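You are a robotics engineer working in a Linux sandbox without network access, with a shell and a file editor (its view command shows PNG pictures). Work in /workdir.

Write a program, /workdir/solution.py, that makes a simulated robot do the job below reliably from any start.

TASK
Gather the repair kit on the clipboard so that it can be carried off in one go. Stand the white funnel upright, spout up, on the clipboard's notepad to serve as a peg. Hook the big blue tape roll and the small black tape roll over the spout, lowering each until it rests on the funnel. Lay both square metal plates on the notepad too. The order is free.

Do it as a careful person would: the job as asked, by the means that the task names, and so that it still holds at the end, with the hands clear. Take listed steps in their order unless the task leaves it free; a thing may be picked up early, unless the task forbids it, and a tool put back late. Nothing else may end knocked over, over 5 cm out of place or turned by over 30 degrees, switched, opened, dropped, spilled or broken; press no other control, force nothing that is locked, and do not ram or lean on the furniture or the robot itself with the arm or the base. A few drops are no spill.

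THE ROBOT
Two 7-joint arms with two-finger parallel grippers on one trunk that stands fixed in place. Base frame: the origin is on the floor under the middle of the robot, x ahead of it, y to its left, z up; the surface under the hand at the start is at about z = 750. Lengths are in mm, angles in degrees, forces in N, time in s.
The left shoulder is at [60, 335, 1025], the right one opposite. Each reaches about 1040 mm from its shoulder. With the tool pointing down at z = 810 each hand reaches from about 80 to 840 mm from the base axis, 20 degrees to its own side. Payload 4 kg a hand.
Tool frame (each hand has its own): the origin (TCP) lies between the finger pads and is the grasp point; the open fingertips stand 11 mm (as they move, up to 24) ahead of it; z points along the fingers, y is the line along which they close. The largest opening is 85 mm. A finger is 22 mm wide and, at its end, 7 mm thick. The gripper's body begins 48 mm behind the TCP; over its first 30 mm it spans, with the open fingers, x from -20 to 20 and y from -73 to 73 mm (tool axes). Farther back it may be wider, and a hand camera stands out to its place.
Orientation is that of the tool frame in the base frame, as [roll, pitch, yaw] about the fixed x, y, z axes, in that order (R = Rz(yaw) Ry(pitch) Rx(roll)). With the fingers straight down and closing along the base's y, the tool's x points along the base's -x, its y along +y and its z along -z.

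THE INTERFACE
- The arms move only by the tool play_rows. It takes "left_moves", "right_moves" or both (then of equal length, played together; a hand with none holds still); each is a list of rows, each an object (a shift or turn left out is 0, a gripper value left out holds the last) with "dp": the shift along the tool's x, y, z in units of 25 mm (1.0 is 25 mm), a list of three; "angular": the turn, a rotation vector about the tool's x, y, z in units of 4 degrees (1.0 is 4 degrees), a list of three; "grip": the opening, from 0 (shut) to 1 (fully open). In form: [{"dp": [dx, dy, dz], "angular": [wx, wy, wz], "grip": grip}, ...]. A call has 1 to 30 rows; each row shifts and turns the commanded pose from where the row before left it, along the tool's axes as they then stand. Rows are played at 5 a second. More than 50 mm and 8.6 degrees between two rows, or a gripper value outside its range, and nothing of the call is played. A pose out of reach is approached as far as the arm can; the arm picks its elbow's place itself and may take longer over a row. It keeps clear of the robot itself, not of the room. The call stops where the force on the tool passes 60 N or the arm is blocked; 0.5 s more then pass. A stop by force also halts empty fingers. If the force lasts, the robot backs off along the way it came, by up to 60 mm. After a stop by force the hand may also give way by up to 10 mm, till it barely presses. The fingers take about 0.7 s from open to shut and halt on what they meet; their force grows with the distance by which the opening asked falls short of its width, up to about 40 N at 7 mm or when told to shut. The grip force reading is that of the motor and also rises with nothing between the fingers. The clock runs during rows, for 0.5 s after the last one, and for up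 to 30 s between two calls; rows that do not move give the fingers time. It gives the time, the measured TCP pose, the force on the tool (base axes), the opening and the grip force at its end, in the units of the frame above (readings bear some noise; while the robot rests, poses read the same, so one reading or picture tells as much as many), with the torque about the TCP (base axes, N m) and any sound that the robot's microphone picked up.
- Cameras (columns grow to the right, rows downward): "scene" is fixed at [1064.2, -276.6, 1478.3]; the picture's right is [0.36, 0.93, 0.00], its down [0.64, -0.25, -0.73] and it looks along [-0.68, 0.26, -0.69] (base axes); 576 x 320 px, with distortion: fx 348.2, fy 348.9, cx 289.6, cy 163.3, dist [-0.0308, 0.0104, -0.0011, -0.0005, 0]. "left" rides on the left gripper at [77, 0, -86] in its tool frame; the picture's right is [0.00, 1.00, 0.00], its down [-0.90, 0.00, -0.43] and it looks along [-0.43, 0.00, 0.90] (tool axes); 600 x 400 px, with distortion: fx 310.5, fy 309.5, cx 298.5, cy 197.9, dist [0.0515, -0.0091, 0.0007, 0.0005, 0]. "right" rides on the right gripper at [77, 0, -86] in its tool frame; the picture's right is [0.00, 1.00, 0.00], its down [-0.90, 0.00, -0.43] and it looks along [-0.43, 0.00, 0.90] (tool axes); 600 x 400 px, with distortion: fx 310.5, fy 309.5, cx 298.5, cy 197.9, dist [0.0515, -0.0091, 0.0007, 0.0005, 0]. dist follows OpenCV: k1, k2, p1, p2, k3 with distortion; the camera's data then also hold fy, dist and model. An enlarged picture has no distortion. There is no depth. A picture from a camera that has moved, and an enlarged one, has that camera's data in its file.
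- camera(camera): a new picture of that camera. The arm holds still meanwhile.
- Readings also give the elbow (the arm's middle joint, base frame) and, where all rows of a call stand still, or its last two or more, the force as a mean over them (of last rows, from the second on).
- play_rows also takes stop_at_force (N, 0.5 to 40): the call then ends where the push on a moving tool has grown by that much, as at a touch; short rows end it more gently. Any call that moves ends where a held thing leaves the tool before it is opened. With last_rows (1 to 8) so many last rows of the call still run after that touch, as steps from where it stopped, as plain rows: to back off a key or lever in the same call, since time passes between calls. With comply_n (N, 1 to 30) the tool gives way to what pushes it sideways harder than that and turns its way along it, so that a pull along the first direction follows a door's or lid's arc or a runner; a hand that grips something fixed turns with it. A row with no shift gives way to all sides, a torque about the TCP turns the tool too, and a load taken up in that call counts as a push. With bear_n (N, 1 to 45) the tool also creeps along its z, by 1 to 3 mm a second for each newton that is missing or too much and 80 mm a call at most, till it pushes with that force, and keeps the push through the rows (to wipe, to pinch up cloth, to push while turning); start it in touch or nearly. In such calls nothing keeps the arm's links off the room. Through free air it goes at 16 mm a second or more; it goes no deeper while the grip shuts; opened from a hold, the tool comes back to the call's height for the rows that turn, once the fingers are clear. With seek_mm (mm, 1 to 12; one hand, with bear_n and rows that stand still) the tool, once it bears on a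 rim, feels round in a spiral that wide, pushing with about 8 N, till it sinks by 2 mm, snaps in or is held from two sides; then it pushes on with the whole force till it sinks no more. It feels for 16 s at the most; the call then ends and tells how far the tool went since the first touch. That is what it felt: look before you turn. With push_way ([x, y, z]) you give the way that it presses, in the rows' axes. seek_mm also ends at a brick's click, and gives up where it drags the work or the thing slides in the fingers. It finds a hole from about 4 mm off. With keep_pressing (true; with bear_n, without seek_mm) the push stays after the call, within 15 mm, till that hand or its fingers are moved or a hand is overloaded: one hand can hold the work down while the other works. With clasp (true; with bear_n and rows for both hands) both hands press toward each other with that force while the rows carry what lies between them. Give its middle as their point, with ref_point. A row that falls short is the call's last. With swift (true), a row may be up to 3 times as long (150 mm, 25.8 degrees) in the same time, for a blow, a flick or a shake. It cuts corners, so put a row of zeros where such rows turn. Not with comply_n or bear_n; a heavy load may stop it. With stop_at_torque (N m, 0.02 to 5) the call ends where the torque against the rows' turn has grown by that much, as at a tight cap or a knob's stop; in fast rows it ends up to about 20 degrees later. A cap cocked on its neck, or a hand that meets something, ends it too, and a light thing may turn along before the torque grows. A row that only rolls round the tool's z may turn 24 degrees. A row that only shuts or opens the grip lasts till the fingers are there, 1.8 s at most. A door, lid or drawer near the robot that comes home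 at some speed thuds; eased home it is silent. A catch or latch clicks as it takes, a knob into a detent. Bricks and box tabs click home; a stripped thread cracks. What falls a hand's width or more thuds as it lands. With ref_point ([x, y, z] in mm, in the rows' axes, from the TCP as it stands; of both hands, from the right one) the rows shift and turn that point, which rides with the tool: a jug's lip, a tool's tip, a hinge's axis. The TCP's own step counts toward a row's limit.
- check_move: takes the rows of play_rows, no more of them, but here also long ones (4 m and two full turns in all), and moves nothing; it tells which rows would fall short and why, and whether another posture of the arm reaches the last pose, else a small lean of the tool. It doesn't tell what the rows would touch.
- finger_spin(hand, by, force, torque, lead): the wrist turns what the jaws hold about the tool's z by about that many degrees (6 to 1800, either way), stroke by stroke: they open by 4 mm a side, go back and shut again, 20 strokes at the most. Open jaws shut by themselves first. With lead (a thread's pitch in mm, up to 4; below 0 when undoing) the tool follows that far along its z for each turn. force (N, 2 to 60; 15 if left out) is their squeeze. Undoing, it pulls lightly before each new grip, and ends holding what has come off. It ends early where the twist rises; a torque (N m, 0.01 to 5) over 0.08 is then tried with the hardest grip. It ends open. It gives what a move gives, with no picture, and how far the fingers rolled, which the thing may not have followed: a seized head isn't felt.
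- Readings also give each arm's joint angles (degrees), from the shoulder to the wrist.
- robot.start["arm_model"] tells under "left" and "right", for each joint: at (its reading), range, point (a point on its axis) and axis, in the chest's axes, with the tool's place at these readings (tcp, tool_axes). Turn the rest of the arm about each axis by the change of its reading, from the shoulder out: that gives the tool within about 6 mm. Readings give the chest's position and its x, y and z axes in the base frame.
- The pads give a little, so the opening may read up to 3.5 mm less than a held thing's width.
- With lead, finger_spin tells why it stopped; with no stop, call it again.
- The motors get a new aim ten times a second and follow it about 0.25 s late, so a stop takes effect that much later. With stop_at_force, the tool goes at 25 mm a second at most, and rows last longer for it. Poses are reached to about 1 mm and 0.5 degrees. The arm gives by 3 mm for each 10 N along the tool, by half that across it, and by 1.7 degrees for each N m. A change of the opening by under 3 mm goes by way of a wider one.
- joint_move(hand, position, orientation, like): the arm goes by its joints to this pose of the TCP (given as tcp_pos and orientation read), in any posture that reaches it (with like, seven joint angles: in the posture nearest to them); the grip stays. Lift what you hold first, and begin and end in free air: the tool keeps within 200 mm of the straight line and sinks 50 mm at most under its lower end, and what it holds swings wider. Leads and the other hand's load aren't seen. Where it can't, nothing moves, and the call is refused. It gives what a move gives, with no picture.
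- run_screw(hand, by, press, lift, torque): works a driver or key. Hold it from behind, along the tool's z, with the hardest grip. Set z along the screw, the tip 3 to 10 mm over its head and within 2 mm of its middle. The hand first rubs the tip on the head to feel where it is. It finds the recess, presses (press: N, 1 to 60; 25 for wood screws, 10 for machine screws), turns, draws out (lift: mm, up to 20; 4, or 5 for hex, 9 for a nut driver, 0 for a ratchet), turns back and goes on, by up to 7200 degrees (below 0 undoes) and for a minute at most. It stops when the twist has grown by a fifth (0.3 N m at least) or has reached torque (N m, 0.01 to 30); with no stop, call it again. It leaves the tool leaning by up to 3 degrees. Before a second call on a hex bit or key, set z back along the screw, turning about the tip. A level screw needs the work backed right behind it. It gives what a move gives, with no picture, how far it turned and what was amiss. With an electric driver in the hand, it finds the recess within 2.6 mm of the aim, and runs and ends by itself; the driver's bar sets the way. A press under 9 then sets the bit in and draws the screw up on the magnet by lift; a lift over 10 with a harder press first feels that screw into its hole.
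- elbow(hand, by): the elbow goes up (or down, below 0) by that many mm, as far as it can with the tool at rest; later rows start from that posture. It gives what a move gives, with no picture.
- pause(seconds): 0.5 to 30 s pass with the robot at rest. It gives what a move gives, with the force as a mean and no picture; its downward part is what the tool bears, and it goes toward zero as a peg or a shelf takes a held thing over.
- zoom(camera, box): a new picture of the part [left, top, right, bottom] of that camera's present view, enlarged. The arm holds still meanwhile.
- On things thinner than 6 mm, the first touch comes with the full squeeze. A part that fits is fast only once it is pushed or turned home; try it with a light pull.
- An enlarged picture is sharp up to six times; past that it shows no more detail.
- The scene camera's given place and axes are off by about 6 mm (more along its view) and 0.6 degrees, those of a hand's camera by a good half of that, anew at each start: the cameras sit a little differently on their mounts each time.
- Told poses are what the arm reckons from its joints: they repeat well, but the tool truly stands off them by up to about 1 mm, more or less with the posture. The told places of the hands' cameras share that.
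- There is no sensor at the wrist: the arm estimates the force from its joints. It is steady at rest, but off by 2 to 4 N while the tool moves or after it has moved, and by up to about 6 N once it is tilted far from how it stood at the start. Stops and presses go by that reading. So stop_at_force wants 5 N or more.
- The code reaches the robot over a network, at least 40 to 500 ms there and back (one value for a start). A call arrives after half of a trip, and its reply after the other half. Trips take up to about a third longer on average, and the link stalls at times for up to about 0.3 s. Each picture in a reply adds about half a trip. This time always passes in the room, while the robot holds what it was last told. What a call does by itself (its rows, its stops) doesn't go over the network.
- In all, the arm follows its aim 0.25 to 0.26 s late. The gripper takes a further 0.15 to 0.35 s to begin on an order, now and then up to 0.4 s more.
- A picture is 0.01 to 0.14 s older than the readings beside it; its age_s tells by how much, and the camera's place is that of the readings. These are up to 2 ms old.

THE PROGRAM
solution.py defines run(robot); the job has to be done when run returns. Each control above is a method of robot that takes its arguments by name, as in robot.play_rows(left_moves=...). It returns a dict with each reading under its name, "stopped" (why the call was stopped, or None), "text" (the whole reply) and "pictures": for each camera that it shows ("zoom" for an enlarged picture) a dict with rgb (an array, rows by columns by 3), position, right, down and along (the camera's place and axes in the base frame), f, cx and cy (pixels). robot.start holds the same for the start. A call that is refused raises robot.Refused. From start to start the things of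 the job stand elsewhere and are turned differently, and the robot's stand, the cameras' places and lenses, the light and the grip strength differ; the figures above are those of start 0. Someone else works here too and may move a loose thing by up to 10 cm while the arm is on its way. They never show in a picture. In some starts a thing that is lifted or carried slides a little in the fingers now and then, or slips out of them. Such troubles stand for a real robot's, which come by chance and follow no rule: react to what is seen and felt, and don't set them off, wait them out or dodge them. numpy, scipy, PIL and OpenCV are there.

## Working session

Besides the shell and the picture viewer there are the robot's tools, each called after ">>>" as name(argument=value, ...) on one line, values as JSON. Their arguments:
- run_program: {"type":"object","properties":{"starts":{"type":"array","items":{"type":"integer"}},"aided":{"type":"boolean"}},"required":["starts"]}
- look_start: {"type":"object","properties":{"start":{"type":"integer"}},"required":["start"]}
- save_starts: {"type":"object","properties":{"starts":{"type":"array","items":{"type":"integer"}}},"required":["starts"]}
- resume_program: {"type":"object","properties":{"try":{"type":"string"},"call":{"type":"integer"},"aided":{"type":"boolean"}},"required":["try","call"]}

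Start 0 reads:
time_s: 0.0
left_tcp_pos: [433.8, 152.2, 1058.7]
left_orientation: [179.9, 0.3, 179.6]
left_contact_force: [0.0, 0.0, 0.0]
left_ft_torque: [0.0, 0.0, 0.0]
left_finger_gap: 85.3
left_grip_force: 0.1
left_joint angles: [-1.4, 18.1, -36.9, 86.4, 11.2, 79.0, 144.2]
left_elbow: [187.1, 340.2, 1426.0]
right_tcp_pos: [463.6, -283.5, 1028.3]
right_orientation: [-179.9, 0.1, -179.9]
right_contact_force: [0.0, 0.0, 0.0]
right_ft_torque: [0.0, 0.0, 0.0]
right_finger_gap: 85.3
right_grip_force: 0.0
right_joint angles: [-41.3, 36.6, -81.8, 91.3, 36.5, 84.1, 137.2]
right_elbow: [237.9, -500.1, 1365.9]
chest position: [0.2, 0.2, 1024.7]
chest axes: [[1.0, 0.0004, 0.0], [-0.0004, 1.0, 0.0], [0.0, 0.0, 1.0]]
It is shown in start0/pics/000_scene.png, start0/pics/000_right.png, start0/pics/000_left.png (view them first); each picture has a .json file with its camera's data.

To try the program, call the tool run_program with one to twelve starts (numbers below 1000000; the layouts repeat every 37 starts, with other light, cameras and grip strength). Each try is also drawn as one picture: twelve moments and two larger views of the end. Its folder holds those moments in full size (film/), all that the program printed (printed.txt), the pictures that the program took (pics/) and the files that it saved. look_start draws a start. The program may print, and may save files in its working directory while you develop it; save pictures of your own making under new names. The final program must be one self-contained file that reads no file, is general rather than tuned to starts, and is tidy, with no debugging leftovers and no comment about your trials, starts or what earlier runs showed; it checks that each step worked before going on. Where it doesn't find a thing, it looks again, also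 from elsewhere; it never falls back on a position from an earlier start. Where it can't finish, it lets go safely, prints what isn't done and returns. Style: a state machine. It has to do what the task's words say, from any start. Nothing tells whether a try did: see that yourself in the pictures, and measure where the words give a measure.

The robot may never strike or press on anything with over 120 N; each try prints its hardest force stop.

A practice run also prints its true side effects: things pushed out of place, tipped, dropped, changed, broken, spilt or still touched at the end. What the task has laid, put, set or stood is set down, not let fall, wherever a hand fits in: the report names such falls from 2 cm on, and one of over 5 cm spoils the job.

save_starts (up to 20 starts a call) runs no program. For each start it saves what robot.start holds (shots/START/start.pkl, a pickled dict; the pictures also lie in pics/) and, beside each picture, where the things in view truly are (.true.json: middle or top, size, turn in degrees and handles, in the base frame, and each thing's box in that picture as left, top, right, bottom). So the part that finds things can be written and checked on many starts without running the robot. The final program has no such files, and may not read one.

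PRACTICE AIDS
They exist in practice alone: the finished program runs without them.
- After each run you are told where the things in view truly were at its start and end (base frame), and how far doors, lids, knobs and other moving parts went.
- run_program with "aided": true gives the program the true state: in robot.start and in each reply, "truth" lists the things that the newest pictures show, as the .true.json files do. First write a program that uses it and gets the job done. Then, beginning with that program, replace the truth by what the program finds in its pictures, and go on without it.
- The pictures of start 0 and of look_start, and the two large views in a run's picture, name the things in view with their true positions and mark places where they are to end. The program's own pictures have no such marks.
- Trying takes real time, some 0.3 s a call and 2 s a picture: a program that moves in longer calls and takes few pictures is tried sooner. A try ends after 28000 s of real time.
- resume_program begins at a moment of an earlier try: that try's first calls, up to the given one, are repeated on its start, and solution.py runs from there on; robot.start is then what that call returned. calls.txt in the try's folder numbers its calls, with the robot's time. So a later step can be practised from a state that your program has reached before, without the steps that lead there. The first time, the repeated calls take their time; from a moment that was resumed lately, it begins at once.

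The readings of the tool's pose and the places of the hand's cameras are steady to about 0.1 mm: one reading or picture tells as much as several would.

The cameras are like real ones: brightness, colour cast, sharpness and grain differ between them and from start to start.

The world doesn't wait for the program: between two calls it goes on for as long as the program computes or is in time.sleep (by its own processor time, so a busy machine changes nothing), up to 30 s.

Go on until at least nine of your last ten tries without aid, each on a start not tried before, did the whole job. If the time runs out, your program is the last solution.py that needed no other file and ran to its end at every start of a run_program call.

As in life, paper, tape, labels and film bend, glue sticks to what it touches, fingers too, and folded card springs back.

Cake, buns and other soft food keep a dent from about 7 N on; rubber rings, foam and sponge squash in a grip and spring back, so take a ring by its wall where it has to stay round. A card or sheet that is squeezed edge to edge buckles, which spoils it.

```bash
cd /workdir; ls -laR . | head -50; cat start0/pics/*.json; nproc; python3 -c "import cv2,scipy,numpy;print(cv2.__version__,scipy.__version__,numpy.__version__)"
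```

```text
.:
total 16
drwxr-xr-x  4 agent agent 4096 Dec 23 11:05 .
drwxr-xr-x 22 root  root  4096 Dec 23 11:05 ..
drwxr-xr-x  2 agent agent 4096 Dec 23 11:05 pics
drwxr-xr-x  3 agent agent 4096 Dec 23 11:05 start0

./pics:
total 8
drwxr-xr-x 2 agent agent 4096 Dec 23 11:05 .
drwxr-xr-x 4 agent agent 4096 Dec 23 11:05 ..

./start0:
total 12
drwxr-xr-x 3 agent agent 4096 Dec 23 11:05 .
drwxr-xr-x 4 agent agent 4096 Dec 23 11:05 ..
drwxr-xr-x 2 agent agent 4096 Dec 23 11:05 pics

./start0/pics:
total 1084
drwxr-xr-x 2 agent agent   4096 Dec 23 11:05 .
drwxr-xr-x 3 agent agent   4096 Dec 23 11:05 ..
-rw-r--r-- 1 agent agent    271 Jan  1  1970 000_left.json
-rw-r--r-- 1 agent agent 410339 Jan  1  1970 000_left.png
-rw-r--r-- 1 agent agent    269 Jan  1  1970 000_right.json
-rw-r--r-- 1 agent agent 368115 Jan  1  1970 000_right.png
-rw-r--r-- 1 agent agent    275 Jan  1  1970 000_scene.json
-rw-r--r-- 1 agent agent 304940 Jan  1  1970 000_scene.png
{"position": [357.8, 153.3, 1145.5], "right": [0.0074, 1.0, 0.0004], "down": [0.9012, -0.0067, 0.4335], "along": [0.4335, -0.0028, -0.9011], "f": 310.5, "cx": 298.5, "cy": 197.9, "fy": 309.5, "dist": [0.0515, -0.0091, 0.0007, 0.0005, 0], "model": "radial", "age_s": 0.05}{"position": [387.2, -283.1, 1114.1], "right": [-0.001, 1.0, -0.0025], "down": [0.9028, 0.0019, 0.43], "along": [0.43, -0.0018, -0.9028], "f": 310.5, "cx": 298.5, "cy": 197.9, "fy": 309.5, "dist": [0.0515, -0.0091, 0.0007, 0.0005, 0], "model": "radial", "age_s": 0.054}{"position": [1064.2, -276.6, 1478.3], "right": [0.358, 0.9337, 0.0], "down": [0.6406, -0.2456, -0.7276], "along": [-0.6793, 0.2605, -0.686], "f": 348.2, "cx": 289.6, "cy": 163.3, "fy": 348.9, "dist": [-0.0308, 0.0104, -0.0011, -0.0005, 0], "model": "radial", "age_s": 0.041}2
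4.12.0 1.16.1 2.3.5
```

View /workdir/start0/pics/000_scene.png

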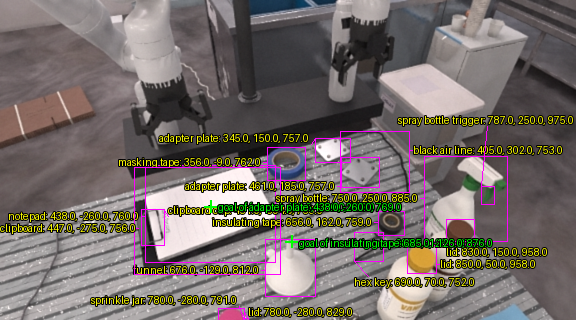

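View /workdir/start0/pics/000_right.png

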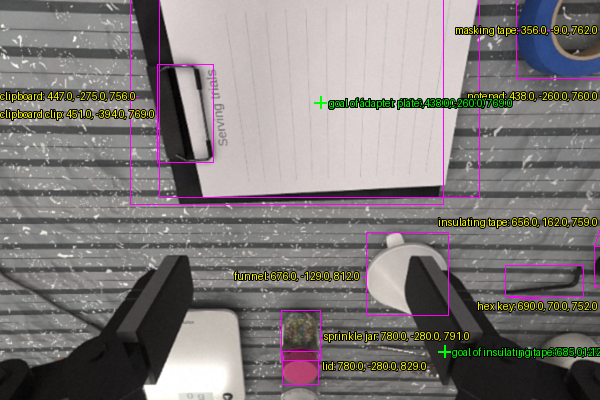

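View /workdir/start0/pics/000_left.png

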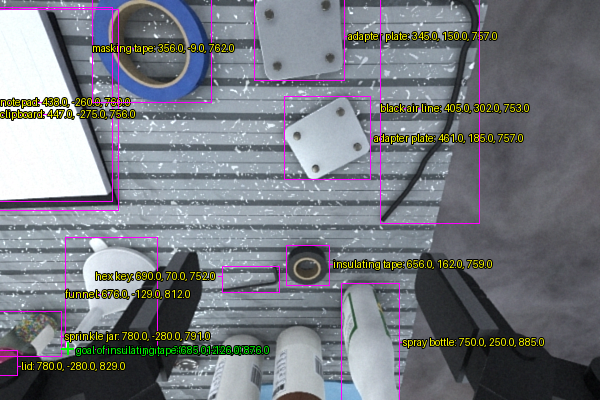

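>>> save_starts(starts=[0,1,2,3,4,5,6,7,8,9,10,11,12,13,14,15,16,17,18,19])

```text
shots/0: start.pkl, pics/000_scene.true.json, pics/000_right.true.json, pics/000_left.true.json
shots/1: start.pkl, pics/000_scene.true.json, pics/000_right.true.json, pics/000_left.true.json
shots/2: start.pkl, pics/000_scene.true.json, pics/000_right.true.json, pics/000_left.true.json
shots/3: start.pkl, pics/000_scene.true.json, pics/000_right.true.json, pics/000_left.true.json
shots/4: start.pkl, pics/000_scene.true.json, pics/000_right.true.json, pics/000_left.true.json
shots/5: start.pkl, pics/000_scene.true.json, pics/000_right.true.json, pics/000_left.true.json
shots/6: start.pkl, pics/000_scene.true.json, pics/000_right.true.json, pics/000_left.true.json
shots/7: start.pkl, pics/000_scene.true.json, pics/000_right.true.json, pics/000_left.true.json
shots/8: start.pkl, pics/000_scene.true.json, pics/000_right.true.json, pics/000_left.true.json
shots/9: start.pkl, pics/000_scene.true.json, pics/000_right.true.json, pics/000_left.true.json
shots/10: start.pkl, pics/000_scene.true.json, pics/000_right.true.json, pics/000_left.true.json
shots/11: start.pkl, pics/000_scene.true.json, pics/000_right.true.json, pics/000_left.true.json
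shots/12: start.pkl, pics/000_scene.true.json, pics/000_right.true.json, pics/000_left.true.json
shots/13: start.pkl, pics/000_scene.true.json, pics/000_right.true.json, pics/000_left.true.json
shots/14: start.pkl, pics/000_scene.true.json, pics/000_right.true.json, pics/000_left.true.json
shots/15: start.pkl, pics/000_scene.true.json, pics/000_right.true.json, pics/000_left.true.json
shots/16: start.pkl, pics/000_scene.true.json, pics/000_right.true.json, pics/000_left.true.json
shots/17: start.pkl, pics/000_scene.true.json, pics/000_right.true.json, pics/000_left.true.json
shots/18: start.pkl, pics/000_scene.true.json, pics/000_right.true.json, pics/000_left.true.json
shots/19: start.pkl, pics/000_scene.true.json, pics/000_right.true.json, pics/000_left.true.json
```

```bash
cd /workdir; ls -R shots/0; cat shots/0/pics/000_scene.true.json; echo; python3 -c "
import pickle
d=pickle.load(open('shots/0/start.pkl','rb'))
for k,v in d.items():
    if k=='pictures':
        for c,p in v.items():
            print(c,{a:(b.shape if a=='rgb' else b) for a,b in p.items()})
    else: print(k,repr(v))
"
```

```text
shots/0:
pics
start.pkl

shots/0/pics:
000_left.json
000_left.png
000_left.true.json
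000_right.json
000_right.png
000_right.true.json
000_scene.json
000_scene.png
000_scene.true.json
{"time_s": 0.0, "things": [{"name": "funnel", "centre": [676.0, -129.0, 812.0], "size": [135.0, 115.0, 125.0], "yaw": -159.0, "tilt": 0, "foot_top_z": [750.0, 875.0], "box": [265, 239, 315, 296]}, {"name": "notepad", "centre": [438.0, -260.0, 760.0], "size": [297.0, 210.0, 12.0], "yaw": 94.0, "tilt": 0, "foot_top_z": [754.0, 766.0], "box": [145, 165, 275, 262]}, {"name": "masking tape", "centre": [356.0, -9.0, 762.0], "size": [112.0, 112.0, 25.0], "yaw": 138.0, "tilt": 0, "foot_top_z": [750.0, 775.0], "box": [267, 147, 305, 180]}, {"name": "insulating tape", "centre": [656.0, 162.0, 759.0], "size": [62.0, 62.0, 19.0], "yaw": 179.0, "tilt": 0, "foot_top_z": [750.0, 769.0], "box": [378, 211, 404, 235]}, {"name": "adapter plate", "centre": [345.0, 150.0, 757.0], "size": [90.0, 80.0, 14.0], "yaw": 98.0, "tilt": 0, "foot_top_z": [750.0, 764.0], "box": [315, 138, 350, 162]}, {"name": "adapter plate", "centre": [461.0, 185.0, 757.0], "size": [90.0, 80.0, 14.0], "yaw": 119.0, "tilt": 0, "foot_top_z": [750.0, 764.0], "box": [341, 157, 379, 187]}, {"name": "clipboard", "centre": [447.0, -275.0, 756.0], "size": [335.0, 232.0, 13.0], "yaw": 92.0, "tilt": 0, "foot_top_z": [750.0, 763.0], "box": [134, 167, 280, 274]}, {"name": "clipboard clip", "centre": [451.0, -394.0, 769.0], "handles": [[451.0, -387.0, 769.0]], "moves": "turns", "axis": [1.0, 0.04, 0.0], "pivot": [452.0, -427.0, 764.0], "now": -0.4, "shut_open": [0.0, 45.0], "box": [141, 209, 164, 245]}, {"name": "black air line", "centre": [405.0, 302.0, 753.0], "corners": [[311.0, 320.0, 753.0], [298.0, 205.0, 753.0], [580.0, 270.0, 753.0], [580.0, 270.0, 753.0]], "top_z": 753.0, "box": [340, 131, 409, 192]}, {"name": "lid", "centre":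 [780.0, -280.0, 829.0], "size": [47.0, 47.0, 15.0], "yaw": 90.0, "tilt": 0, "foot_top_z": [821.0, 836.0], "box": [218, 308, 244, 329]}, {"name": "spray bottle trigger", "centre": [787.0, 250.0, 975.0], "handles": [[793.0, 250.0, 970.0]], "moves": "turns", "axis": [0.0, 1.0, 0.0], "pivot": [782.0, 250.0, 998.0], "now": -0.0, "shut_open": [0.0, 20.0], "box": [481, 186, 494, 204]}, {"name": "spray bottle", "centre": [750.0, 250.0, 885.0], "size": [111.0, 58.0, 270.0], "yaw": -180.0, "tilt": 0, "foot_top_z": [750.0, 1020.0], "box": [424, 156, 507, 241]}, {"name": "sprinkle jar", "centre": [780.0, -280.0, 791.0], "size": [56.0, 56.0, 83.0], "yaw": 90.0, "tilt": 0, "foot_top_z": [750.0, 833.0], "box": [243, 318, 248, 329]}, {"name": "lid", "centre": [830.0, 150.0, 958.0], "size": [44.0, 44.0, 16.0], "yaw": 90.0, "tilt": 0, "foot_top_z": [950.0, 966.0], "box": [446, 219, 474, 244]}, {"name": "hex key", "centre": [690.0, 70.0, 752.0], "size": [95.0, 36.0, 5.0], "yaw": 100.0, "tilt": 0, "foot_top_z": [750.0, 755.0], "handles": [[707.0, 64.0, 752.0]], "box": [354, 232, 383, 261]}, {"name": "lid", "centre": [850.0, 50.0, 958.0], "size": [44.0, 44.0, 16.0], "yaw": 90.0, "tilt": 0, "foot_top_z": [950.0, 966.0], "box": [407, 245, 436, 273]}]}
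stopped None
text 'time_s: 0.0\nleft_tcp_pos: [433.8, 152.2, 1058.7]\nleft_orientation: [179.9, 0.3, 179.6]\nleft_contact_force: [0.0, 0.0, 0.0]\nleft_ft_torque: [0.0, 0.0, 0.0]\nleft_finger_gap: 85.3\nleft_grip_force: 0.1\nleft_joint angles: [-1.4, 18.1, -36.9, 86.4, 11.2, 79.0, 144.2]\nleft_elbow: [187.1, 340.2, 1426.0]\nright_tcp_pos: [463.6, -283.5, 1028.3]\nright_orientation: [-179.9, 0.1, -179.9]\nright_contact_force: [0.0, 0.0, 0.0]\nright_ft_torque: [0.0, 0.0, 0.0]\nright_finger_gap: 85.3\nright_grip_force: 0.0\nright_joint angles: [-41.3, 36.6, -81.8, 91.3, 36.5, 84.1, 137.2]\nright_elbow: [237.9, -500.1, 1365.9]\nchest position: [0.2, 0.2, 1024.7]\nchest axes: [[1.0, 0.0004, 0.0], [-0.0004, 1.0, 0.0], [0.0, 0.0, 1.0]]'
time_s 0.0
left_tcp_pos [433.8, 152.2, 1058.7]
left_orientation [179.9, 0.3, 179.6]
left_contact_force [0.0, 0.0, 0.0]
left_ft_torque [0.0, 0.0, 0.0]
left_finger_gap 85.3
left_grip_force 0.1
left_joint angles [-1.4, 18.1, -36.9, 86.4, 11.2, 79.0, 144.2]
left_elbow [187.1, 340.2, 1426.0]
right_tcp_pos [463.6, -283.5, 1028.3]
right_orientation [-179.9, 0.1, -179.9]
right_contact_force [0.0, 0.0, 0.0]
right_ft_torque [0.0, 0.0, 0.0]
right_finger_gap 85.3
right_grip_force 0.0
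right_joint angles [-41.3, 36.6, -81.8, 91.3, 36.5, 84.1, 137.2]
right_elbow [237.9, -500.1, 1365.9]
chest position [0.2, 0.2, 1024.7]
chest axes [[1.0, 0.0004, 0.0], [-0.0004, 1.0, 0.0], [0.0, 0.0, 1.0]]
scene {'position': array([1064.2, -276.6, 1478.3]), 'right': array([0.358 , 0.9337, 0.    ]), 'down': array([ 0.6406, -0.2456, -0.7276]), 'along': array([-0.6793,  0.2605, -0.686 ]), 'f': 348.2, 'cx': 289.6, 'cy': 163.3, 'fy': 348.9, 'dist': array([-0.0308,  0.0104, -0.0011, -0.0005,  0.    ]), 'model': 'radial', 'age_s': 0.041, 'rgb': (320, 576, 3)}
right {'position': array([ 387.2, -283.1, 1114.1]), 'right': array([-0.001 ,  1.    , -0.0025]), 'down': array([0.9028, 0.0019, 0.43  ]), 'along': array([ 0.43  , -0.0018, -0.9028]), 'f': 310.5, 'cx': 298.5, 'cy': 197.9, 'fy': 309.5, 'dist': array([ 0.0515, -0.0091,  0.0007,  0.0005,  0.    ]), 'model': 'radial', 'age_s': 0.054, 'rgb': (400, 600, 3)}
left {'position': array([ 357.8,  153.3, 1145.5]), 'right': array([7.4e-03, 1.0e+00, 4.0e-04]), 'down': array([ 0.9012, -0.0067,  0.4335]), 'along': array([ 0.4335, -0.0028, -0.9011]), 'f': 310.5, 'cx': 298.5, 'cy': 197.9, 'fy': 309.5, 'dist': array([ 0.0515, -0.0091,  0.0007,  0.0005,  0.    ]), 'model': 'radial', 'age_s': 0.05, 'rgb': (400, 600, 3)}
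arm_model {'left': {'at': [-1.36, 18.11, -36.91, 86.37, 11.21, 79.0, 144.16], 'range': [[-175.0, 175.0], [-126.0, 126.0], [-175.0, 175.0], [2.0, 145.0], [-175.0, 175.0], [-117.0, 117.0], [-175.0, 175.0]], 'point': [[60.0, 330.0, -128.4], [59.9, 335.4, 0.0], [125.1, 343.3, 200.0], [187.0, 339.7, 401.1], [348.5, 213.4, 363.2], [432.3, 151.8, 343.3], [433.1, 151.9, 175.8]], 'axis': [[0.0, 0.0, -1.0], [-0.0238, 0.9997, 0.0], [0.3107, 0.0074, 0.9505], [0.5517, 0.8129, -0.1867], [0.7921, -0.5807, -0.1878], [0.5919, 0.806, 0.0043], [0.0051, 0.0016, -1.0]], 'slides': [False, False, False, False, False, False, False], 'tcp': [433.8, 152.1, 33.8], 'tool_axes': [[-1.0, 0.0079, -0.005], [0.0078, 1.0, 0.0017], [0.0051, 0.0016, -1.0]]}, 'right': {'at': [-41.31, 36.57, -81.78, 91.29, 36.46, 84.08, 137.21], 'range': [[-175.0, 175.0], [-126.0, 126.0], [-175.0, 175.0], [2.0, 145.0], [-175.0, 175.0], [-117.0, 117.0], [-175.0, 175.0]], 'point': [[60.0, -330.0, -128.4], [56.5, -334.0, 0.0], [146.4, -421.6, 169.0], [237.4, -500.3, 341.7], [386.2, -355.3, 323.9], [463.3, -283.5, 313.0], [463.4, -283.6, 145.5]], 'axis': [[0.0, 0.0, 1.0], [0.6601, 0.7512, 0.0], [-0.4476, 0.3933, -0.8031], [-0.5027, 0.6321, 0.5897], [-0.7293, -0.6764, 0.1032], [-0.6801, 0.7331, -0.0018], [-0.0011, 0.0013, 1.0]], 'slides': [False, False, False, False, False, False, False], 'tcp': [463.5, -283.8, 3.5], 'tool_axes': [[-1.0, -0.0011, -0.0011], [-0.0011, 1.0, -0.0013], [0.0011, -0.0013, -1.0]]}}
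```

```bash
cd /workdir; cat > show.py <<'E'
import json,pickle,sys,numpy as np
for s in range(20):
    T={}
    for c in ['scene','left','right']:
        for t in json.load(open(f'shots/{s}/pics/000_{c}.true.json'))['things']:
            T[(t['name'],tuple(t['centre']))]=t
    d=pickle.load(open(f'shots/{s}/start.pkl','rb'))
    print('==',s,d['left_tcp_pos'],d['right_tcp_pos'],d['pictures']['scene']['position'],d['chest position'],d['pictures']['scene']['f'],d['pictures']['left']['f'])
    for k,t in sorted(T.items()):
        if k[0] in('funnel','notepad','masking tape','insulating tape','adapter plate','clipboard'):
            print('  ',k[0],t['centre'],t.get('size'),t.get('yaw'),t.get('tilt'),t.get('foot_top_z'))
    print('   others:',[(k[0],[int(x) for x in k[1]]) for k in sorted(T) if k[0] not in('funnel','notepad','masking tape','insulating tape','adapter plate','clipboard')])
E
python3 show.py
python3 -c "
import pickle,numpy as np,cv2
for j in range(2):
    ims=[pickle.load(open(f'shots/{s}/start.pkl','rb'))['pictures']['scene']['rgb'] for s in range(j*9,j*9+9)]
    print([i.shape for i in ims])
    M=np.vstack([np.hstack(ims[i*3:i*3+3]) for i in range(3)])
    cv2.imwrite(f'pics/m{j}.png',M[:,:,::-1])
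"
```

```text
== 0 [433.8, 152.2, 1058.7] [463.6, -283.5, 1028.3] [1064.2 -276.6 1478.3] [0.2, 0.2, 1024.7] 348.2 310.5
   adapter plate [345.0, 150.0, 757.0] [90.0, 80.0, 14.0] 98.0 0 [750.0, 764.0]
   adapter plate [461.0, 185.0, 757.0] [90.0, 80.0, 14.0] 119.0 0 [750.0, 764.0]
   clipboard [447.0, -275.0, 756.0] [335.0, 232.0, 13.0] 92.0 0 [750.0, 763.0]
   funnel [676.0, -129.0, 812.0] [135.0, 115.0, 125.0] -159.0 0 [750.0, 875.0]
   insulating tape [656.0, 162.0, 759.0] [62.0, 62.0, 19.0] 179.0 0 [750.0, 769.0]
   masking tape [356.0, -9.0, 762.0] [112.0, 112.0, 25.0] 138.0 0 [750.0, 775.0]
   notepad [438.0, -260.0, 760.0] [297.0, 210.0, 12.0] 94.0 0 [754.0, 766.0]
   others: [('black air line', [405, 302, 753]), ('clipboard clip', [451, -394, 769]), ('hex key', [690, 70, 752]), ('lid', [780, -280, 829]), ('lid', [830, 150, 958]), ('lid', [850, 50, 958]), ('spray bottle', [750, 250, 885]), ('spray bottle trigger', [787, 250, 975]), ('sprinkle jar', [780, -280, 791])]
== 1 [446.0, 113.8, 1081.4] [457.7, -293.1, 1092.5] [ 619.1  580.9 1479.5] [0.1, 0.0, 1024.8] 396.7 310.5
   adapter plate [345.0, 150.0, 757.0] [90.0, 80.0, 14.0] 98.0 0 [750.0, 764.0]
   adapter plate [440.0, 270.0, 757.0] [90.0, 80.0, 14.0] -88.0 0 [750.0, 764.0]
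   clipboard [447.0, -275.0, 756.0] [335.0, 232.0, 13.0] 92.0 0 [750.0, 763.0]
   funnel [691.0, -136.0, 812.0] [135.0, 115.0, 125.0] -123.0 0 [750.0, 875.0]
   insulating tape [623.0, 81.0, 759.0] [62.0, 62.0, 19.0] -109.0 0 [750.0, 769.0]
   masking tape [427.0, 10.0, 762.0] [112.0, 112.0, 25.0] 150.0 0 [750.0, 775.0]
   notepad [438.0, -260.0, 760.0] [297.0, 210.0, 12.0] 94.0 0 [754.0, 766.0]
   others: [('clipboard clip', [451, -394, 769]), ('hex key', [690, 70, 752]), ('lid', [780, -280, 829]), ('lid', [830, 150, 958]), ('lid', [850, 50, 958]), ('spray bottle', [750, 250, 885]), ('spray bottle trigger', [787, 250, 975]), ('sprinkle jar', [780, -280, 791])]
== 2 [438.8, 139.7, 1115.9] [449.9, -304.8, 1097.1] [ 790.5 -697.2 1380.2] [-0.1, 0.1, 1024.9] 323.5 310.5
   adapter plate [363.0, 112.0, 757.0] [90.0, 80.0, 14.0] -95.0 0 [750.0, 764.0]
   adapter plate [493.0, 173.0, 757.0] [90.0, 80.0, 14.0] -22.0 0 [750.0, 764.0]
   clipboard [397.0, -275.0, 756.0] [335.0, 232.0, 13.0] 92.0 0 [750.0, 763.0]
   funnel [606.0, -212.0, 812.0] [135.0, 115.0, 125.0] 80.0 0 [750.0, 875.0]
   insulating tape [677.0, -24.0, 759.0] [62.0, 62.0, 19.0] -136.0 0 [750.0, 769.0]
   masking tape [499.0, 13.0, 762.0] [112.0, 112.0, 25.0] -74.0 0 [750.0, 775.0]
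   notepad [388.0, -260.0, 760.0] [297.0, 210.0, 12.0] 94.0 0 [754.0, 766.0]
   others: [('black air line', [355, 301, 753]), ('clipboard clip', [401, -394, 769]), ('hex key', [640, 70, 752]), ('lid', [730, -280, 829]), ('lid', [780, 150, 958]), ('lid', [800, 50, 958]), ('spray bottle', [700, 250, 885]), ('spray bottle trigger', [737, 250, 975]), ('sprinkle jar', [730, -280, 791])]
== 3 [539.4, 66.8, 1074.8] [399.8, -227.2, 1123.8] [ 996.6 -345.7 1645.9] [0.0, -0.0, 1024.8] 325.3 310.5
   adapter plate [350.0, 187.0, 757.0] [90.0, 80.0, 14.0] 79.0 0 [750.0, 764.0]
   adapter plate [392.0, 60.0, 757.0] [90.0, 80.0, 14.0] 51.0 0 [750.0, 764.0]
   clipboard [447.0, -325.0, 756.0] [335.0, 232.0, 13.0] 92.0 0 [750.0, 763.0]
   funnel [685.0, -195.0, 812.0] [135.0, 115.0, 125.0] -10.0 0 [750.0, 875.0]
   insulating tape [599.0, 104.0, 759.0] [62.0, 62.0, 19.0] -110.0 0 [750.0, 769.0]
   masking tape [430.0, -70.0, 762.0] [112.0, 112.0, 25.0] 90.0 0 [750.0, 775.0]
   notepad [438.0, -310.0, 760.0] [297.0, 210.0, 12.0] 94.0 0 [754.0, 766.0]
   others: [('black air line', [397, 252, 753]), ('chocolate mix bottle', [830, 100, 856]), ('clipboard clip', [451, -445, 769]), ('hex key', [690, 20, 752]), ('lid', [830, 100, 958]), ('lid', [850, 0, 958]), ('spray bottle', [750, 200, 885]), ('spray bottle trigger', [787, 200, 975]), ('vanilla mix bottle', [850, 0, 856])]
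== 4 [493.9, 227.6, 1055.7] [503.6, -201.6, 1039.8] [1092.1  341.2 1918.4] [-0.1, 0.0, 1024.8] 416.1 310.5
   adapter plate [360.0, 92.0, 757.0] [90.0, 80.0, 14.0] 134.0 0 [750.0, 764.0]
   adapter plate [469.0, 197.0, 757.0] [90.0, 80.0, 14.0] -162.0 180 [750.0, 764.0]
   clipboard [447.0, -275.0, 756.0] [335.0, 232.0, 13.0] 92.0 0 [750.0, 763.0]
   funnel [694.0, -69.0, 812.0] [135.0, 115.0, 125.0] -12.0 0 [750.0, 875.0]
   insulating tape [570.0, 0.0, 759.0] [62.0, 62.0, 19.0] 90.0 0 [750.0, 769.0]
   masking tape [557.0, 117.0, 762.0] [112.0, 112.0, 25.0] 159.0 0 [750.0, 775.0]
   notepad [438.0, -260.0, 760.0] [297.0, 210.0, 12.0] 94.0 0 [754.0, 766.0]
   others: [('black air line', [405, 305, 753]), ('chocolate mix bottle', [830, 150, 856]), ('clipboard clip', [451, -394, 769]), ('hex key', [690, 70, 752]), ('lid', [780, -280, 829]), ('lid', [830, 150, 958]), ('lid', [850, 50, 958]), ('spray bottle', [750, 250, 885]), ('sprinkle jar', [780, -280, 791])]
== 5 [444.5, 117.9, 1126.1] [458.7, -291.6, 1048.1] [ 597.6  668.6 1490.7] [-0.1, -0.2, 1024.7] 416.1 310.5
   adapter plate [366.0, 276.0, 757.0] [90.0, 80.0, 14.0] -49.0 180 [750.0, 764.0]
   adapter plate [389.0, 128.0, 757.0] [90.0, 80.0, 14.0] 89.0 0 [750.0, 764.0]
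   clipboard [447.0, -275.0, 756.0] [335.0, 232.0, 13.0] 92.0 0 [750.0, 763.0]
   funnel [715.0, -128.0, 812.0] [135.0, 115.0, 125.0] 47.0 0 [750.0, 875.0]
   insulating tape [578.0, 139.0, 759.0] [62.0, 62.0, 19.0] 172.0 0 [750.0, 769.0]
   masking tape [344.0, -14.0, 762.0] [112.0, 112.0, 25.0] -178.0 0 [750.0, 775.0]
   notepad [438.0, -260.0, 760.0] [297.0, 210.0, 12.0] 94.0 0 [754.0, 766.0]
   others: [('black air line', [406, 302, 753]), ('clipboard clip', [451, -394, 769]), ('lid', [780, -280, 829]), ('lid', [830, 150, 958]), ('lid', [850, 50, 958]), ('spray bottle', [750, 250, 885]), ('spray bottle trigger', [787, 250, 975]), ('sprinkle jar', [780, -280, 791])]
== 6 [447.5, 105.7, 1115.2] [519.0, -352.9, 1023.2] [ 871.4  300.4 1598.3] [-0.0, -0.1, 1024.9] 416.1 310.5
   adapter plate [479.0, 261.0, 757.0] [90.0, 80.0, 14.0] -128.0 0 [750.0, 764.0]
   adapter plate [517.0, 105.0, 757.0] [90.0, 80.0, 14.0] -151.0 0 [750.0, 764.0]
   clipboard [447.0, -275.0, 756.0] [335.0, 232.0, 13.0] 92.0 0 [750.0, 763.0]
   funnel [663.0, -248.0, 812.0] [135.0, 115.0, 125.0] 107.0 0 [750.0, 875.0]
   insulating tape [654.0, -106.0, 759.0] [62.0, 62.0, 19.0] 10.0 0 [750.0, 769.0]
   masking tape [354.0, 7.0, 762.0] [112.0, 112.0, 25.0] -75.0 0 [750.0, 775.0]
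   notepad [438.0, -260.0, 760.0] [297.0, 210.0, 12.0] 94.0 0 [754.0, 766.0]
   others: [('black air line', [407, 304, 753]), ('clipboard clip', [451, -394, 769]), ('hex key', [690, 70, 752]), ('kitchen scale', [850, -460, 759]), ('lid', [780, -280, 829]), ('lid', [850, 50, 958]), ('spray bottle', [750, 250, 885]), ('sprinkle jar', [780, -280, 791])]
== 7 [437.9, 138.4, 1089.0] [454.8, -297.3, 1060.0] [ 891.9  -65.8 1619.3] [-0.0, -0.0, 1024.8] 365.6 310.5
   adapter plate [345.0, 150.0, 757.0] [90.0, 80.0, 14.0] 98.0 0 [750.0, 764.0]
   adapter plate [463.0, 180.0, 757.0] [90.0, 80.0, 14.0] -154.0 0 [750.0, 764.0]
   clipboard [447.0, -275.0, 756.0] [335.0, 232.0, 13.0] 92.0 0 [750.0, 763.0]
   funnel [640.0, -160.0, 812.0] [135.0, 115.0, 125.0] -91.0 0 [750.0, 875.0]
   insulating tape [620.0, -12.0, 759.0] [62.0, 62.0, 19.0] -173.0 0 [750.0, 769.0]
   masking tape [426.0, 3.0, 762.0] [112.0, 112.0, 25.0] 31.0 0 [750.0, 775.0]
   notepad [438.0, -260.0, 760.0] [297.0, 210.0, 12.0] 94.0 0 [754.0, 766.0]
   others: [('black air line', [405, 302, 753]), ('clipboard clip', [451, -394, 769]), ('hex key', [690, 70, 752]), ('lid', [780, -280, 829]), ('spray bottle', [750, 250, 885]), ('sprinkle jar', [780, -280, 791])]
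== 8 [539.2, 67.7, 1102.6] [456.6, -294.1, 1024.5] [1006.2   12.3 1642.9] [-0.1, -0.0, 1024.8] 346.3 310.5
   adapter plate [383.0, 151.0, 757.0] [90.0, 80.0, 14.0] 92.0 0 [750.0, 764.0]
   adapter plate [590.0, 292.0, 758.0] [90.0, 80.0, 14.0] 16.0 179 [750.0, 765.0]
   clipboard [447.0, -275.0, 756.0] [335.0, 232.0, 13.0] 92.0 0 [750.0, 763.0]
   funnel [650.0, -337.0, 812.0] [135.0, 115.0, 125.0] -84.0 0 [750.0, 875.0]
   insulating tape [761.0, -14.0, 759.0] [62.0, 62.0, 19.0] 95.0 0 [750.0, 769.0]
   masking tape [363.0, 20.0, 762.0] [112.0, 112.0, 25.0] 179.0 0 [750.0, 775.0]
   notepad [438.0, -260.0, 760.0] [297.0, 210.0, 12.0] 94.0 0 [754.0, 766.0]
   others: [('chocolate mix bottle', [830, 150, 856]), ('clipboard clip', [451, -394, 769]), ('hex key', [690, 70, 752]), ('lid', [780, -280, 829]), ('lid', [830, 150, 958]), ('lid', [850, 50, 958]), ('spray bottle', [750, 250, 885]), ('spray bottle trigger', [787, 250, 975]), ('sprinkle jar', [780, -280, 791])]
== 9 [433.1, 154.3, 1075.1] [458.5, -290.2, 1063.9] [1134.7 -456.2 1813.3] [0.2, -0.0, 1024.8] 416.1 310.5
   adapter plate [332.0, 141.0, 757.0] [90.0, 80.0, 14.0] -1.0 0 [750.0, 764.0]
   adapter plate [370.0, 209.0, 764.0] [90.0, 80.0, 14.0] 162.0 10 [750.0, 778.0]
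   clipboard [397.0, -275.0, 756.0] [335.0, 232.0, 13.0] 92.0 0 [750.0, 763.0]
   funnel [610.0, -120.0, 812.0] [135.0, 115.0, 125.0] -178.0 0 [750.0, 875.0]
   insulating tape [544.0, 65.0, 759.0] [62.0, 62.0, 19.0] 56.0 0 [750.0, 769.0]
   masking tape [343.0, 25.0, 762.0] [112.0, 112.0, 25.0] -179.0 0 [750.0, 775.0]
   notepad [388.0, -260.0, 760.0] [297.0, 210.0, 12.0] 94.0 0 [754.0, 766.0]
   others: [('black air line', [356, 302, 753]), ('clipboard clip', [401, -394, 769]), ('hex key', [640, 70, 752]), ('lid', [730, -280, 829]), ('lid', [780, 150, 958]), ('lid', [800, 50, 958]), ('spray bottle', [700, 250, 885]), ('spray bottle trigger', [737, 250, 975]), ('sprinkle jar', [730, -280, 791])]
== 10 [443.0, 122.2, 1092.7] [413.9, -201.2, 1087.0] [ 965.6 -258.  1537.1] [0.1, 0.0, 1024.8] 336.9 310.5
   adapter plate [332.0, 112.0, 757.0] [90.0, 80.0, 14.0] 175.0 0 [750.0, 764.0]
   adapter plate [435.0, 268.0, 757.0] [90.0, 80.0, 14.0] 153.0 0 [750.0, 764.0]
   clipboard [397.0, -275.0, 756.0] [335.0, 232.0, 13.0] 92.0 0 [750.0, 763.0]
   funnel [651.0, -111.0, 812.0] [135.0, 115.0, 125.0] -6.0 0 [750.0, 875.0]
   insulating tape [550.0, 84.0, 759.0] [62.0, 62.0, 19.0] 161.0 0 [750.0, 769.0]
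   masking tape [380.0, -20.0, 762.0] [112.0, 112.0, 25.0] 90.0 0 [750.0, 775.0]
   notepad [388.0, -260.0, 760.0] [297.0, 210.0, 12.0] 94.0 0 [754.0, 766.0]
   others: [('black air line', [357, 304, 753]), ('chocolate mix bottle', [780, 150, 856]), ('clipboard clip', [401, -394, 769]), ('hex key', [640, 70, 752]), ('lid', [730, -280, 829]), ('lid', [780, 150, 958]), ('lid', [800, 50, 958]), ('spray bottle', [700, 250, 885]), ('spray bottle trigger', [737, 250, 975])]
== 11 [436.5, 143.3, 1087.1] [459.8, -290.2, 1095.0] [ 785.  -499.2 1544.2] [-0.1, 0.1, 1024.9] 302.7 310.5
   adapter plate [295.0, 150.0, 757.0] [90.0, 80.0, 14.0] 98.0 0 [750.0, 764.0]
   adapter plate [429.0, 225.0, 757.0] [90.0, 80.0, 14.0] 9.0 0 [750.0, 764.0]
   clipboard [397.0, -275.0, 756.0] [335.0, 232.0, 13.0] 92.0 0 [750.0, 763.0]
   funnel [632.0, -103.0, 812.0] [135.0, 115.0, 125.0] 168.0 0 [750.0, 875.0]
   insulating tape [583.0, 166.0, 759.0] [62.0, 62.0, 19.0] -68.0 0 [750.0, 769.0]
   masking tape [411.0, -12.0, 762.0] [112.0, 112.0, 25.0] 173.0 0 [750.0, 775.0]
   notepad [388.0, -260.0, 760.0] [297.0, 210.0, 12.0] 94.0 0 [754.0, 766.0]
   others: [('black air line', [355, 301, 753]), ('clipboard clip', [401, -394, 769]), ('hex key', [640, 70, 752]), ('lid', [730, -280, 829]), ('lid', [780, 150, 958]), ('lid', [800, 50, 958]), ('spray bottle', [700, 250, 885]), ('spray bottle trigger', [737, 250, 975]), ('sprinkle jar', [730, -280, 791])]
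== 12 [443.3, 122.7, 1072.2] [461.1, -287.8, 1035.5] [ 698.8  365.7 1541.3] [0.1, -0.0, 1024.9] 357.0 310.5
   adapter plate [450.0, 83.0, 757.0] [90.0, 80.0, 14.0] 0.0 0 [750.0, 764.0]
   adapter plate [589.0, 164.0, 757.0] [90.0, 80.0, 14.0] 176.0 0 [750.0, 764.0]
   clipboard [447.0, -325.0, 756.0] [335.0, 232.0, 13.0] 92.0 0 [750.0, 763.0]
   funnel [711.0, -113.0, 812.0] [135.0, 115.0, 125.0] 74.0 0 [750.0, 875.0]
   insulating tape [572.0, -11.0, 759.0] [62.0, 62.0, 19.0] 37.0 0 [750.0, 769.0]
   masking tape [339.0, -63.0, 762.0] [112.0, 112.0, 25.0] -168.0 0 [750.0, 775.0]
   notepad [438.0, -310.0, 760.0] [297.0, 210.0, 12.0] 94.0 0 [754.0, 766.0]
   others: [('black air line', [405, 252, 753]), ('clipboard clip', [451, -444, 769]), ('hex key', [690, 20, 752]), ('lid', [780, -330, 829]), ('lid', [830, 100, 958]), ('lid', [850, 0, 958]), ('spray bottle', [750, 200, 885]), ('sprinkle jar', [780, -330, 791])]
== 13 [440.6, 130.1, 1078.9] [406.8, -214.7, 1084.6] [1126.6  -30.5 1458.9] [-0.1, 0.1, 1024.7] 376.3 310.5
   adapter plate [492.0, 256.0, 757.0] [90.0, 80.0, 14.0] 50.0 180 [750.0, 764.0]
   adapter plate [528.0, 131.0, 757.0] [90.0, 80.0, 14.0] -150.0 0 [750.0, 764.0]
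   clipboard [447.0, -275.0, 756.0] [335.0, 232.0, 13.0] 92.0 0 [750.0, 763.0]
   funnel [650.0, -211.0, 812.0] [135.0, 115.0, 125.0] -84.0 0 [750.0, 875.0]
   insulating tape [710.0, -53.0, 759.0] [62.0, 62.0, 19.0] -102.0 0 [750.0, 769.0]
   masking tape [430.0, -20.0, 762.0] [112.0, 112.0, 25.0] 90.0 0 [750.0, 775.0]
   notepad [438.0, -260.0, 760.0] [297.0, 210.0, 12.0] 94.0 0 [754.0, 766.0]
   others: [('black air line', [405, 302, 753]), ('clipboard clip', [451, -394, 769]), ('hex key', [690, 70, 752]), ('lid', [830, 150, 958]), ('lid', [850, 50, 958]), ('spray bottle', [750, 250, 885]), ('spray bottle trigger', [787, 250, 975])]
== 14 [373.8, 39.4, 1035.1] [482.4, -400.9, 1056.7] [1135.5 -313.5 1369.9] [0.0, 0.0, 1024.8] 378.8 310.5
   adapter plate [333.0, 47.0, 757.0] [90.0, 80.0, 14.0] -3.0 0 [750.0, 764.0]
   adapter plate [651.0, 160.0, 757.0] [90.0, 80.0, 14.0] -161.0 180 [750.0, 764.0]
   clipboard [447.0, -325.0, 756.0] [335.0, 232.0, 13.0] 92.0 0 [750.0, 763.0]
   funnel [701.0, -206.0, 812.0] [135.0, 115.0, 125.0] 21.0 0 [750.0, 875.0]
   insulating tape [625.0, -19.0, 759.0] [62.0, 62.0, 19.0] -172.0 0 [750.0, 769.0]
   masking tape [430.0, -70.0, 762.0] [112.0, 112.0, 25.0] 90.0 0 [750.0, 775.0]
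   notepad [438.0, -310.0, 760.0] [297.0, 210.0, 12.0] 94.0 0 [754.0, 766.0]
   others: [('black air line', [407, 256, 753]), ('clipboard clip', [451, -445, 769]), ('hex key', [690, 20, 752]), ('lid', [780, -330, 829]), ('spray bottle', [750, 200, 885]), ('spray bottle trigger', [787, 200, 975]), ('sprinkle jar', [780, -330, 791])]
== 15 [496.1, 221.3, 1039.4] [420.6, -187.5, 1112.4] [1022.2  -35.5 1626.5] [-0.2, 0.0, 1024.7] 325.2 310.5
   adapter plate [380.0, 133.0, 757.0] [90.0, 80.0, 14.0] 18.0 0 [750.0, 764.0]
   adapter plate [418.0, 261.0, 757.0] [90.0, 80.0, 14.0] -5.0 180 [750.0, 764.0]
   clipboard [497.0, -275.0, 756.0] [335.0, 232.0, 13.0] 92.0 0 [750.0, 763.0]
   funnel [760.0, -95.0, 812.0] [135.0, 115.0, 125.0] 104.0 0 [750.0, 875.0]
   insulating tape [635.0, -10.0, 759.0] [62.0, 62.0, 19.0] 13.0 0 [750.0, 769.0]
   masking tape [532.0, 123.0, 762.0] [112.0, 112.0, 25.0] -122.0 0 [750.0, 775.0]
   notepad [488.0, -260.0, 760.0] [297.0, 210.0, 12.0] 94.0 0 [754.0, 766.0]
   others: [('black air line', [455, 301, 753]), ('chocolate mix bottle', [880, 150, 856]), ('clipboard clip', [501, -395, 769]), ('hex key', [740, 70, 752]), ('lid', [880, 150, 958]), ('lid', [900, 50, 958]), ('spray bottle', [800, 250, 885]), ('spray bottle trigger', [837, 250, 975])]
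== 16 [539.9, 62.1, 1116.3] [415.9, -350.8, 1126.8] [1073.9 -424.7 1547.3] [-0.0, -0.1, 1025.0] 359.0 310.5
   adapter plate [486.0, 206.0, 757.0] [90.0, 80.0, 14.0] 50.0 180 [750.0, 764.0]
   adapter plate [606.0, 89.0, 757.0] [90.0, 80.0, 14.0] 71.0 0 [750.0, 764.0]
   clipboard [497.0, -325.0, 756.0] [335.0, 232.0, 13.0] 92.0 0 [750.0, 763.0]
   funnel [701.0, -299.0, 812.0] [135.0, 115.0, 125.0] -177.0 0 [750.0, 875.0]
   insulating tape [753.0, -71.0, 759.0] [62.0, 62.0, 19.0] 8.0 0 [750.0, 769.0]
   masking tape [460.0, -7.0, 762.0] [112.0, 112.0, 25.0] 86.0 0 [750.0, 775.0]
   notepad [488.0, -310.0, 760.0] [297.0, 210.0, 12.0] 94.0 0 [754.0, 766.0]
   others: [('black air line', [455, 252, 753]), ('chocolate mix bottle', [880, 100, 856]), ('clipboard clip', [501, -444, 769]), ('hex key', [740, 20, 752]), ('lid', [880, 100, 958]), ('lid', [900, 0, 958]), ('spray bottle', [800, 200, 885]), ('spray bottle trigger', [837, 200, 975])]
== 17 [410.1, 207.7, 1102.9] [436.2, -145.0, 1058.6] [ 763.5  517.8 1440.4] [-0.1, -0.1, 1024.8] 416.1 310.5
   adapter plate [316.0, 199.0, 757.0] [90.0, 80.0, 14.0] 85.0 0 [750.0, 764.0]
   adapter plate [504.0, 189.0, 757.0] [90.0, 80.0, 14.0] 156.0 0 [750.0, 764.0]
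   clipboard [397.0, -225.0, 756.0] [335.0, 232.0, 13.0] 92.0 0 [750.0, 763.0]
   funnel [641.0, -41.0, 812.0] [135.0, 115.0, 125.0] -84.0 0 [750.0, 875.0]
   insulating tape [520.0, 50.0, 759.0] [62.0, 62.0, 19.0] 90.0 0 [750.0, 769.0]
   masking tape [333.0, 59.0, 762.0] [112.0, 112.0, 25.0] 10.0 0 [750.0, 775.0]
   notepad [388.0, -210.0, 760.0] [297.0, 210.0, 12.0] 94.0 0 [754.0, 766.0]
   others: [('black air line', [355, 351, 753]), ('clipboard clip', [401, -344, 769]), ('hex key', [640, 120, 752]), ('lid', [730, -230, 829]), ('lid', [780, 200, 958]), ('lid', [800, 100, 958]), ('spray bottle', [700, 300, 885]), ('sprinkle jar', [730, -230, 791])]
== 18 [431.2, 160.2, 1071.6] [411.1, -206.2, 1123.3] [ 824.3  575.9 1336.6] [0.1, 0.1, 1024.9] 319.4 310.5
   adapter plate [362.0, 164.0, 757.0] [90.0, 80.0, 14.0] 171.0 0 [750.0, 764.0]
   adapter plate [517.0, 208.0, 757.0] [90.0, 80.0, 14.0] 174.0 0 [750.0, 764.0]
   clipboard [447.0, -225.0, 756.0] [335.0, 232.0, 13.0] 92.0 0 [750.0, 763.0]
   funnel [690.0, -99.0, 812.0] [135.0, 115.0, 125.0] -102.0 0 [750.0, 875.0]
   insulating tape [639.0, 222.0, 759.0] [62.0, 62.0, 19.0] 26.0 0 [750.0, 769.0]
   masking tape [410.0, 31.0, 762.0] [112.0, 112.0, 25.0] -97.0 0 [750.0, 775.0]
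   notepad [438.0, -210.0, 760.0] [297.0, 210.0, 12.0] 94.0 0 [754.0, 766.0]
   others: [('black air line', [405, 352, 753]), ('clipboard clip', [451, -344, 769]), ('hex key', [690, 120, 752]), ('lid', [830, 200, 958]), ('lid', [850, 100, 958]), ('spray bottle', [750, 300, 885]), ('spray bottle trigger', [787, 300, 975])]
== 19 [514.4, 175.7, 1041.5] [460.2, -289.8, 1056.3] [ 987.3  158.1 1548.6] [-0.0, -0.1, 1025.1] 416.1 310.5
   adapter plate [371.0, 114.0, 757.0] [90.0, 80.0, 14.0] 74.0 0 [750.0, 764.0]
   adapter plate [518.0, 216.0, 757.0] [90.0, 80.0, 14.0] 8.0 0 [750.0, 764.0]
   clipboard [447.0, -275.0, 756.0] [335.0, 232.0, 13.0] 92.0 0 [750.0, 763.0]
   funnel [735.0, -160.0, 812.0] [135.0, 115.0, 125.0] -90.0 0 [750.0, 875.0]
   insulating tape [618.0, -20.0, 759.0] [62.0, 62.0, 19.0] 103.0 0 [750.0, 769.0]
   masking tape [457.0, -27.0, 762.0] [112.0, 112.0, 25.0] 5.0 0 [750.0, 775.0]
   notepad [438.0, -260.0, 760.0] [297.0, 210.0, 12.0] 94.0 0 [754.0, 766.0]
   others: [('black air line', [405, 302, 753]), ('chocolate mix bottle', [830, 150, 856]), ('clipboard clip', [451, -394, 769]), ('hex key', [690, 70, 752]), ('lid', [780, -280, 829]), ('spray bottle', [750, 250, 885]), ('sprinkle jar', [780, -280, 791]), ('vanilla mix bottle', [850, 50, 856])]
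[(320, 576, 3), (320, 576, 3), (320, 576, 3), (320, 576, 3), (320, 576, 3), (320, 576, 3), (320, 576, 3), (320, 576, 3), (320, 576, 3)]
[(320, 576, 3), (320, 576, 3), (320, 576, 3), (320, 576, 3), (320, 576, 3), (320, 576, 3), (320, 576, 3), (320, 576, 3), (320, 576, 3)]
```

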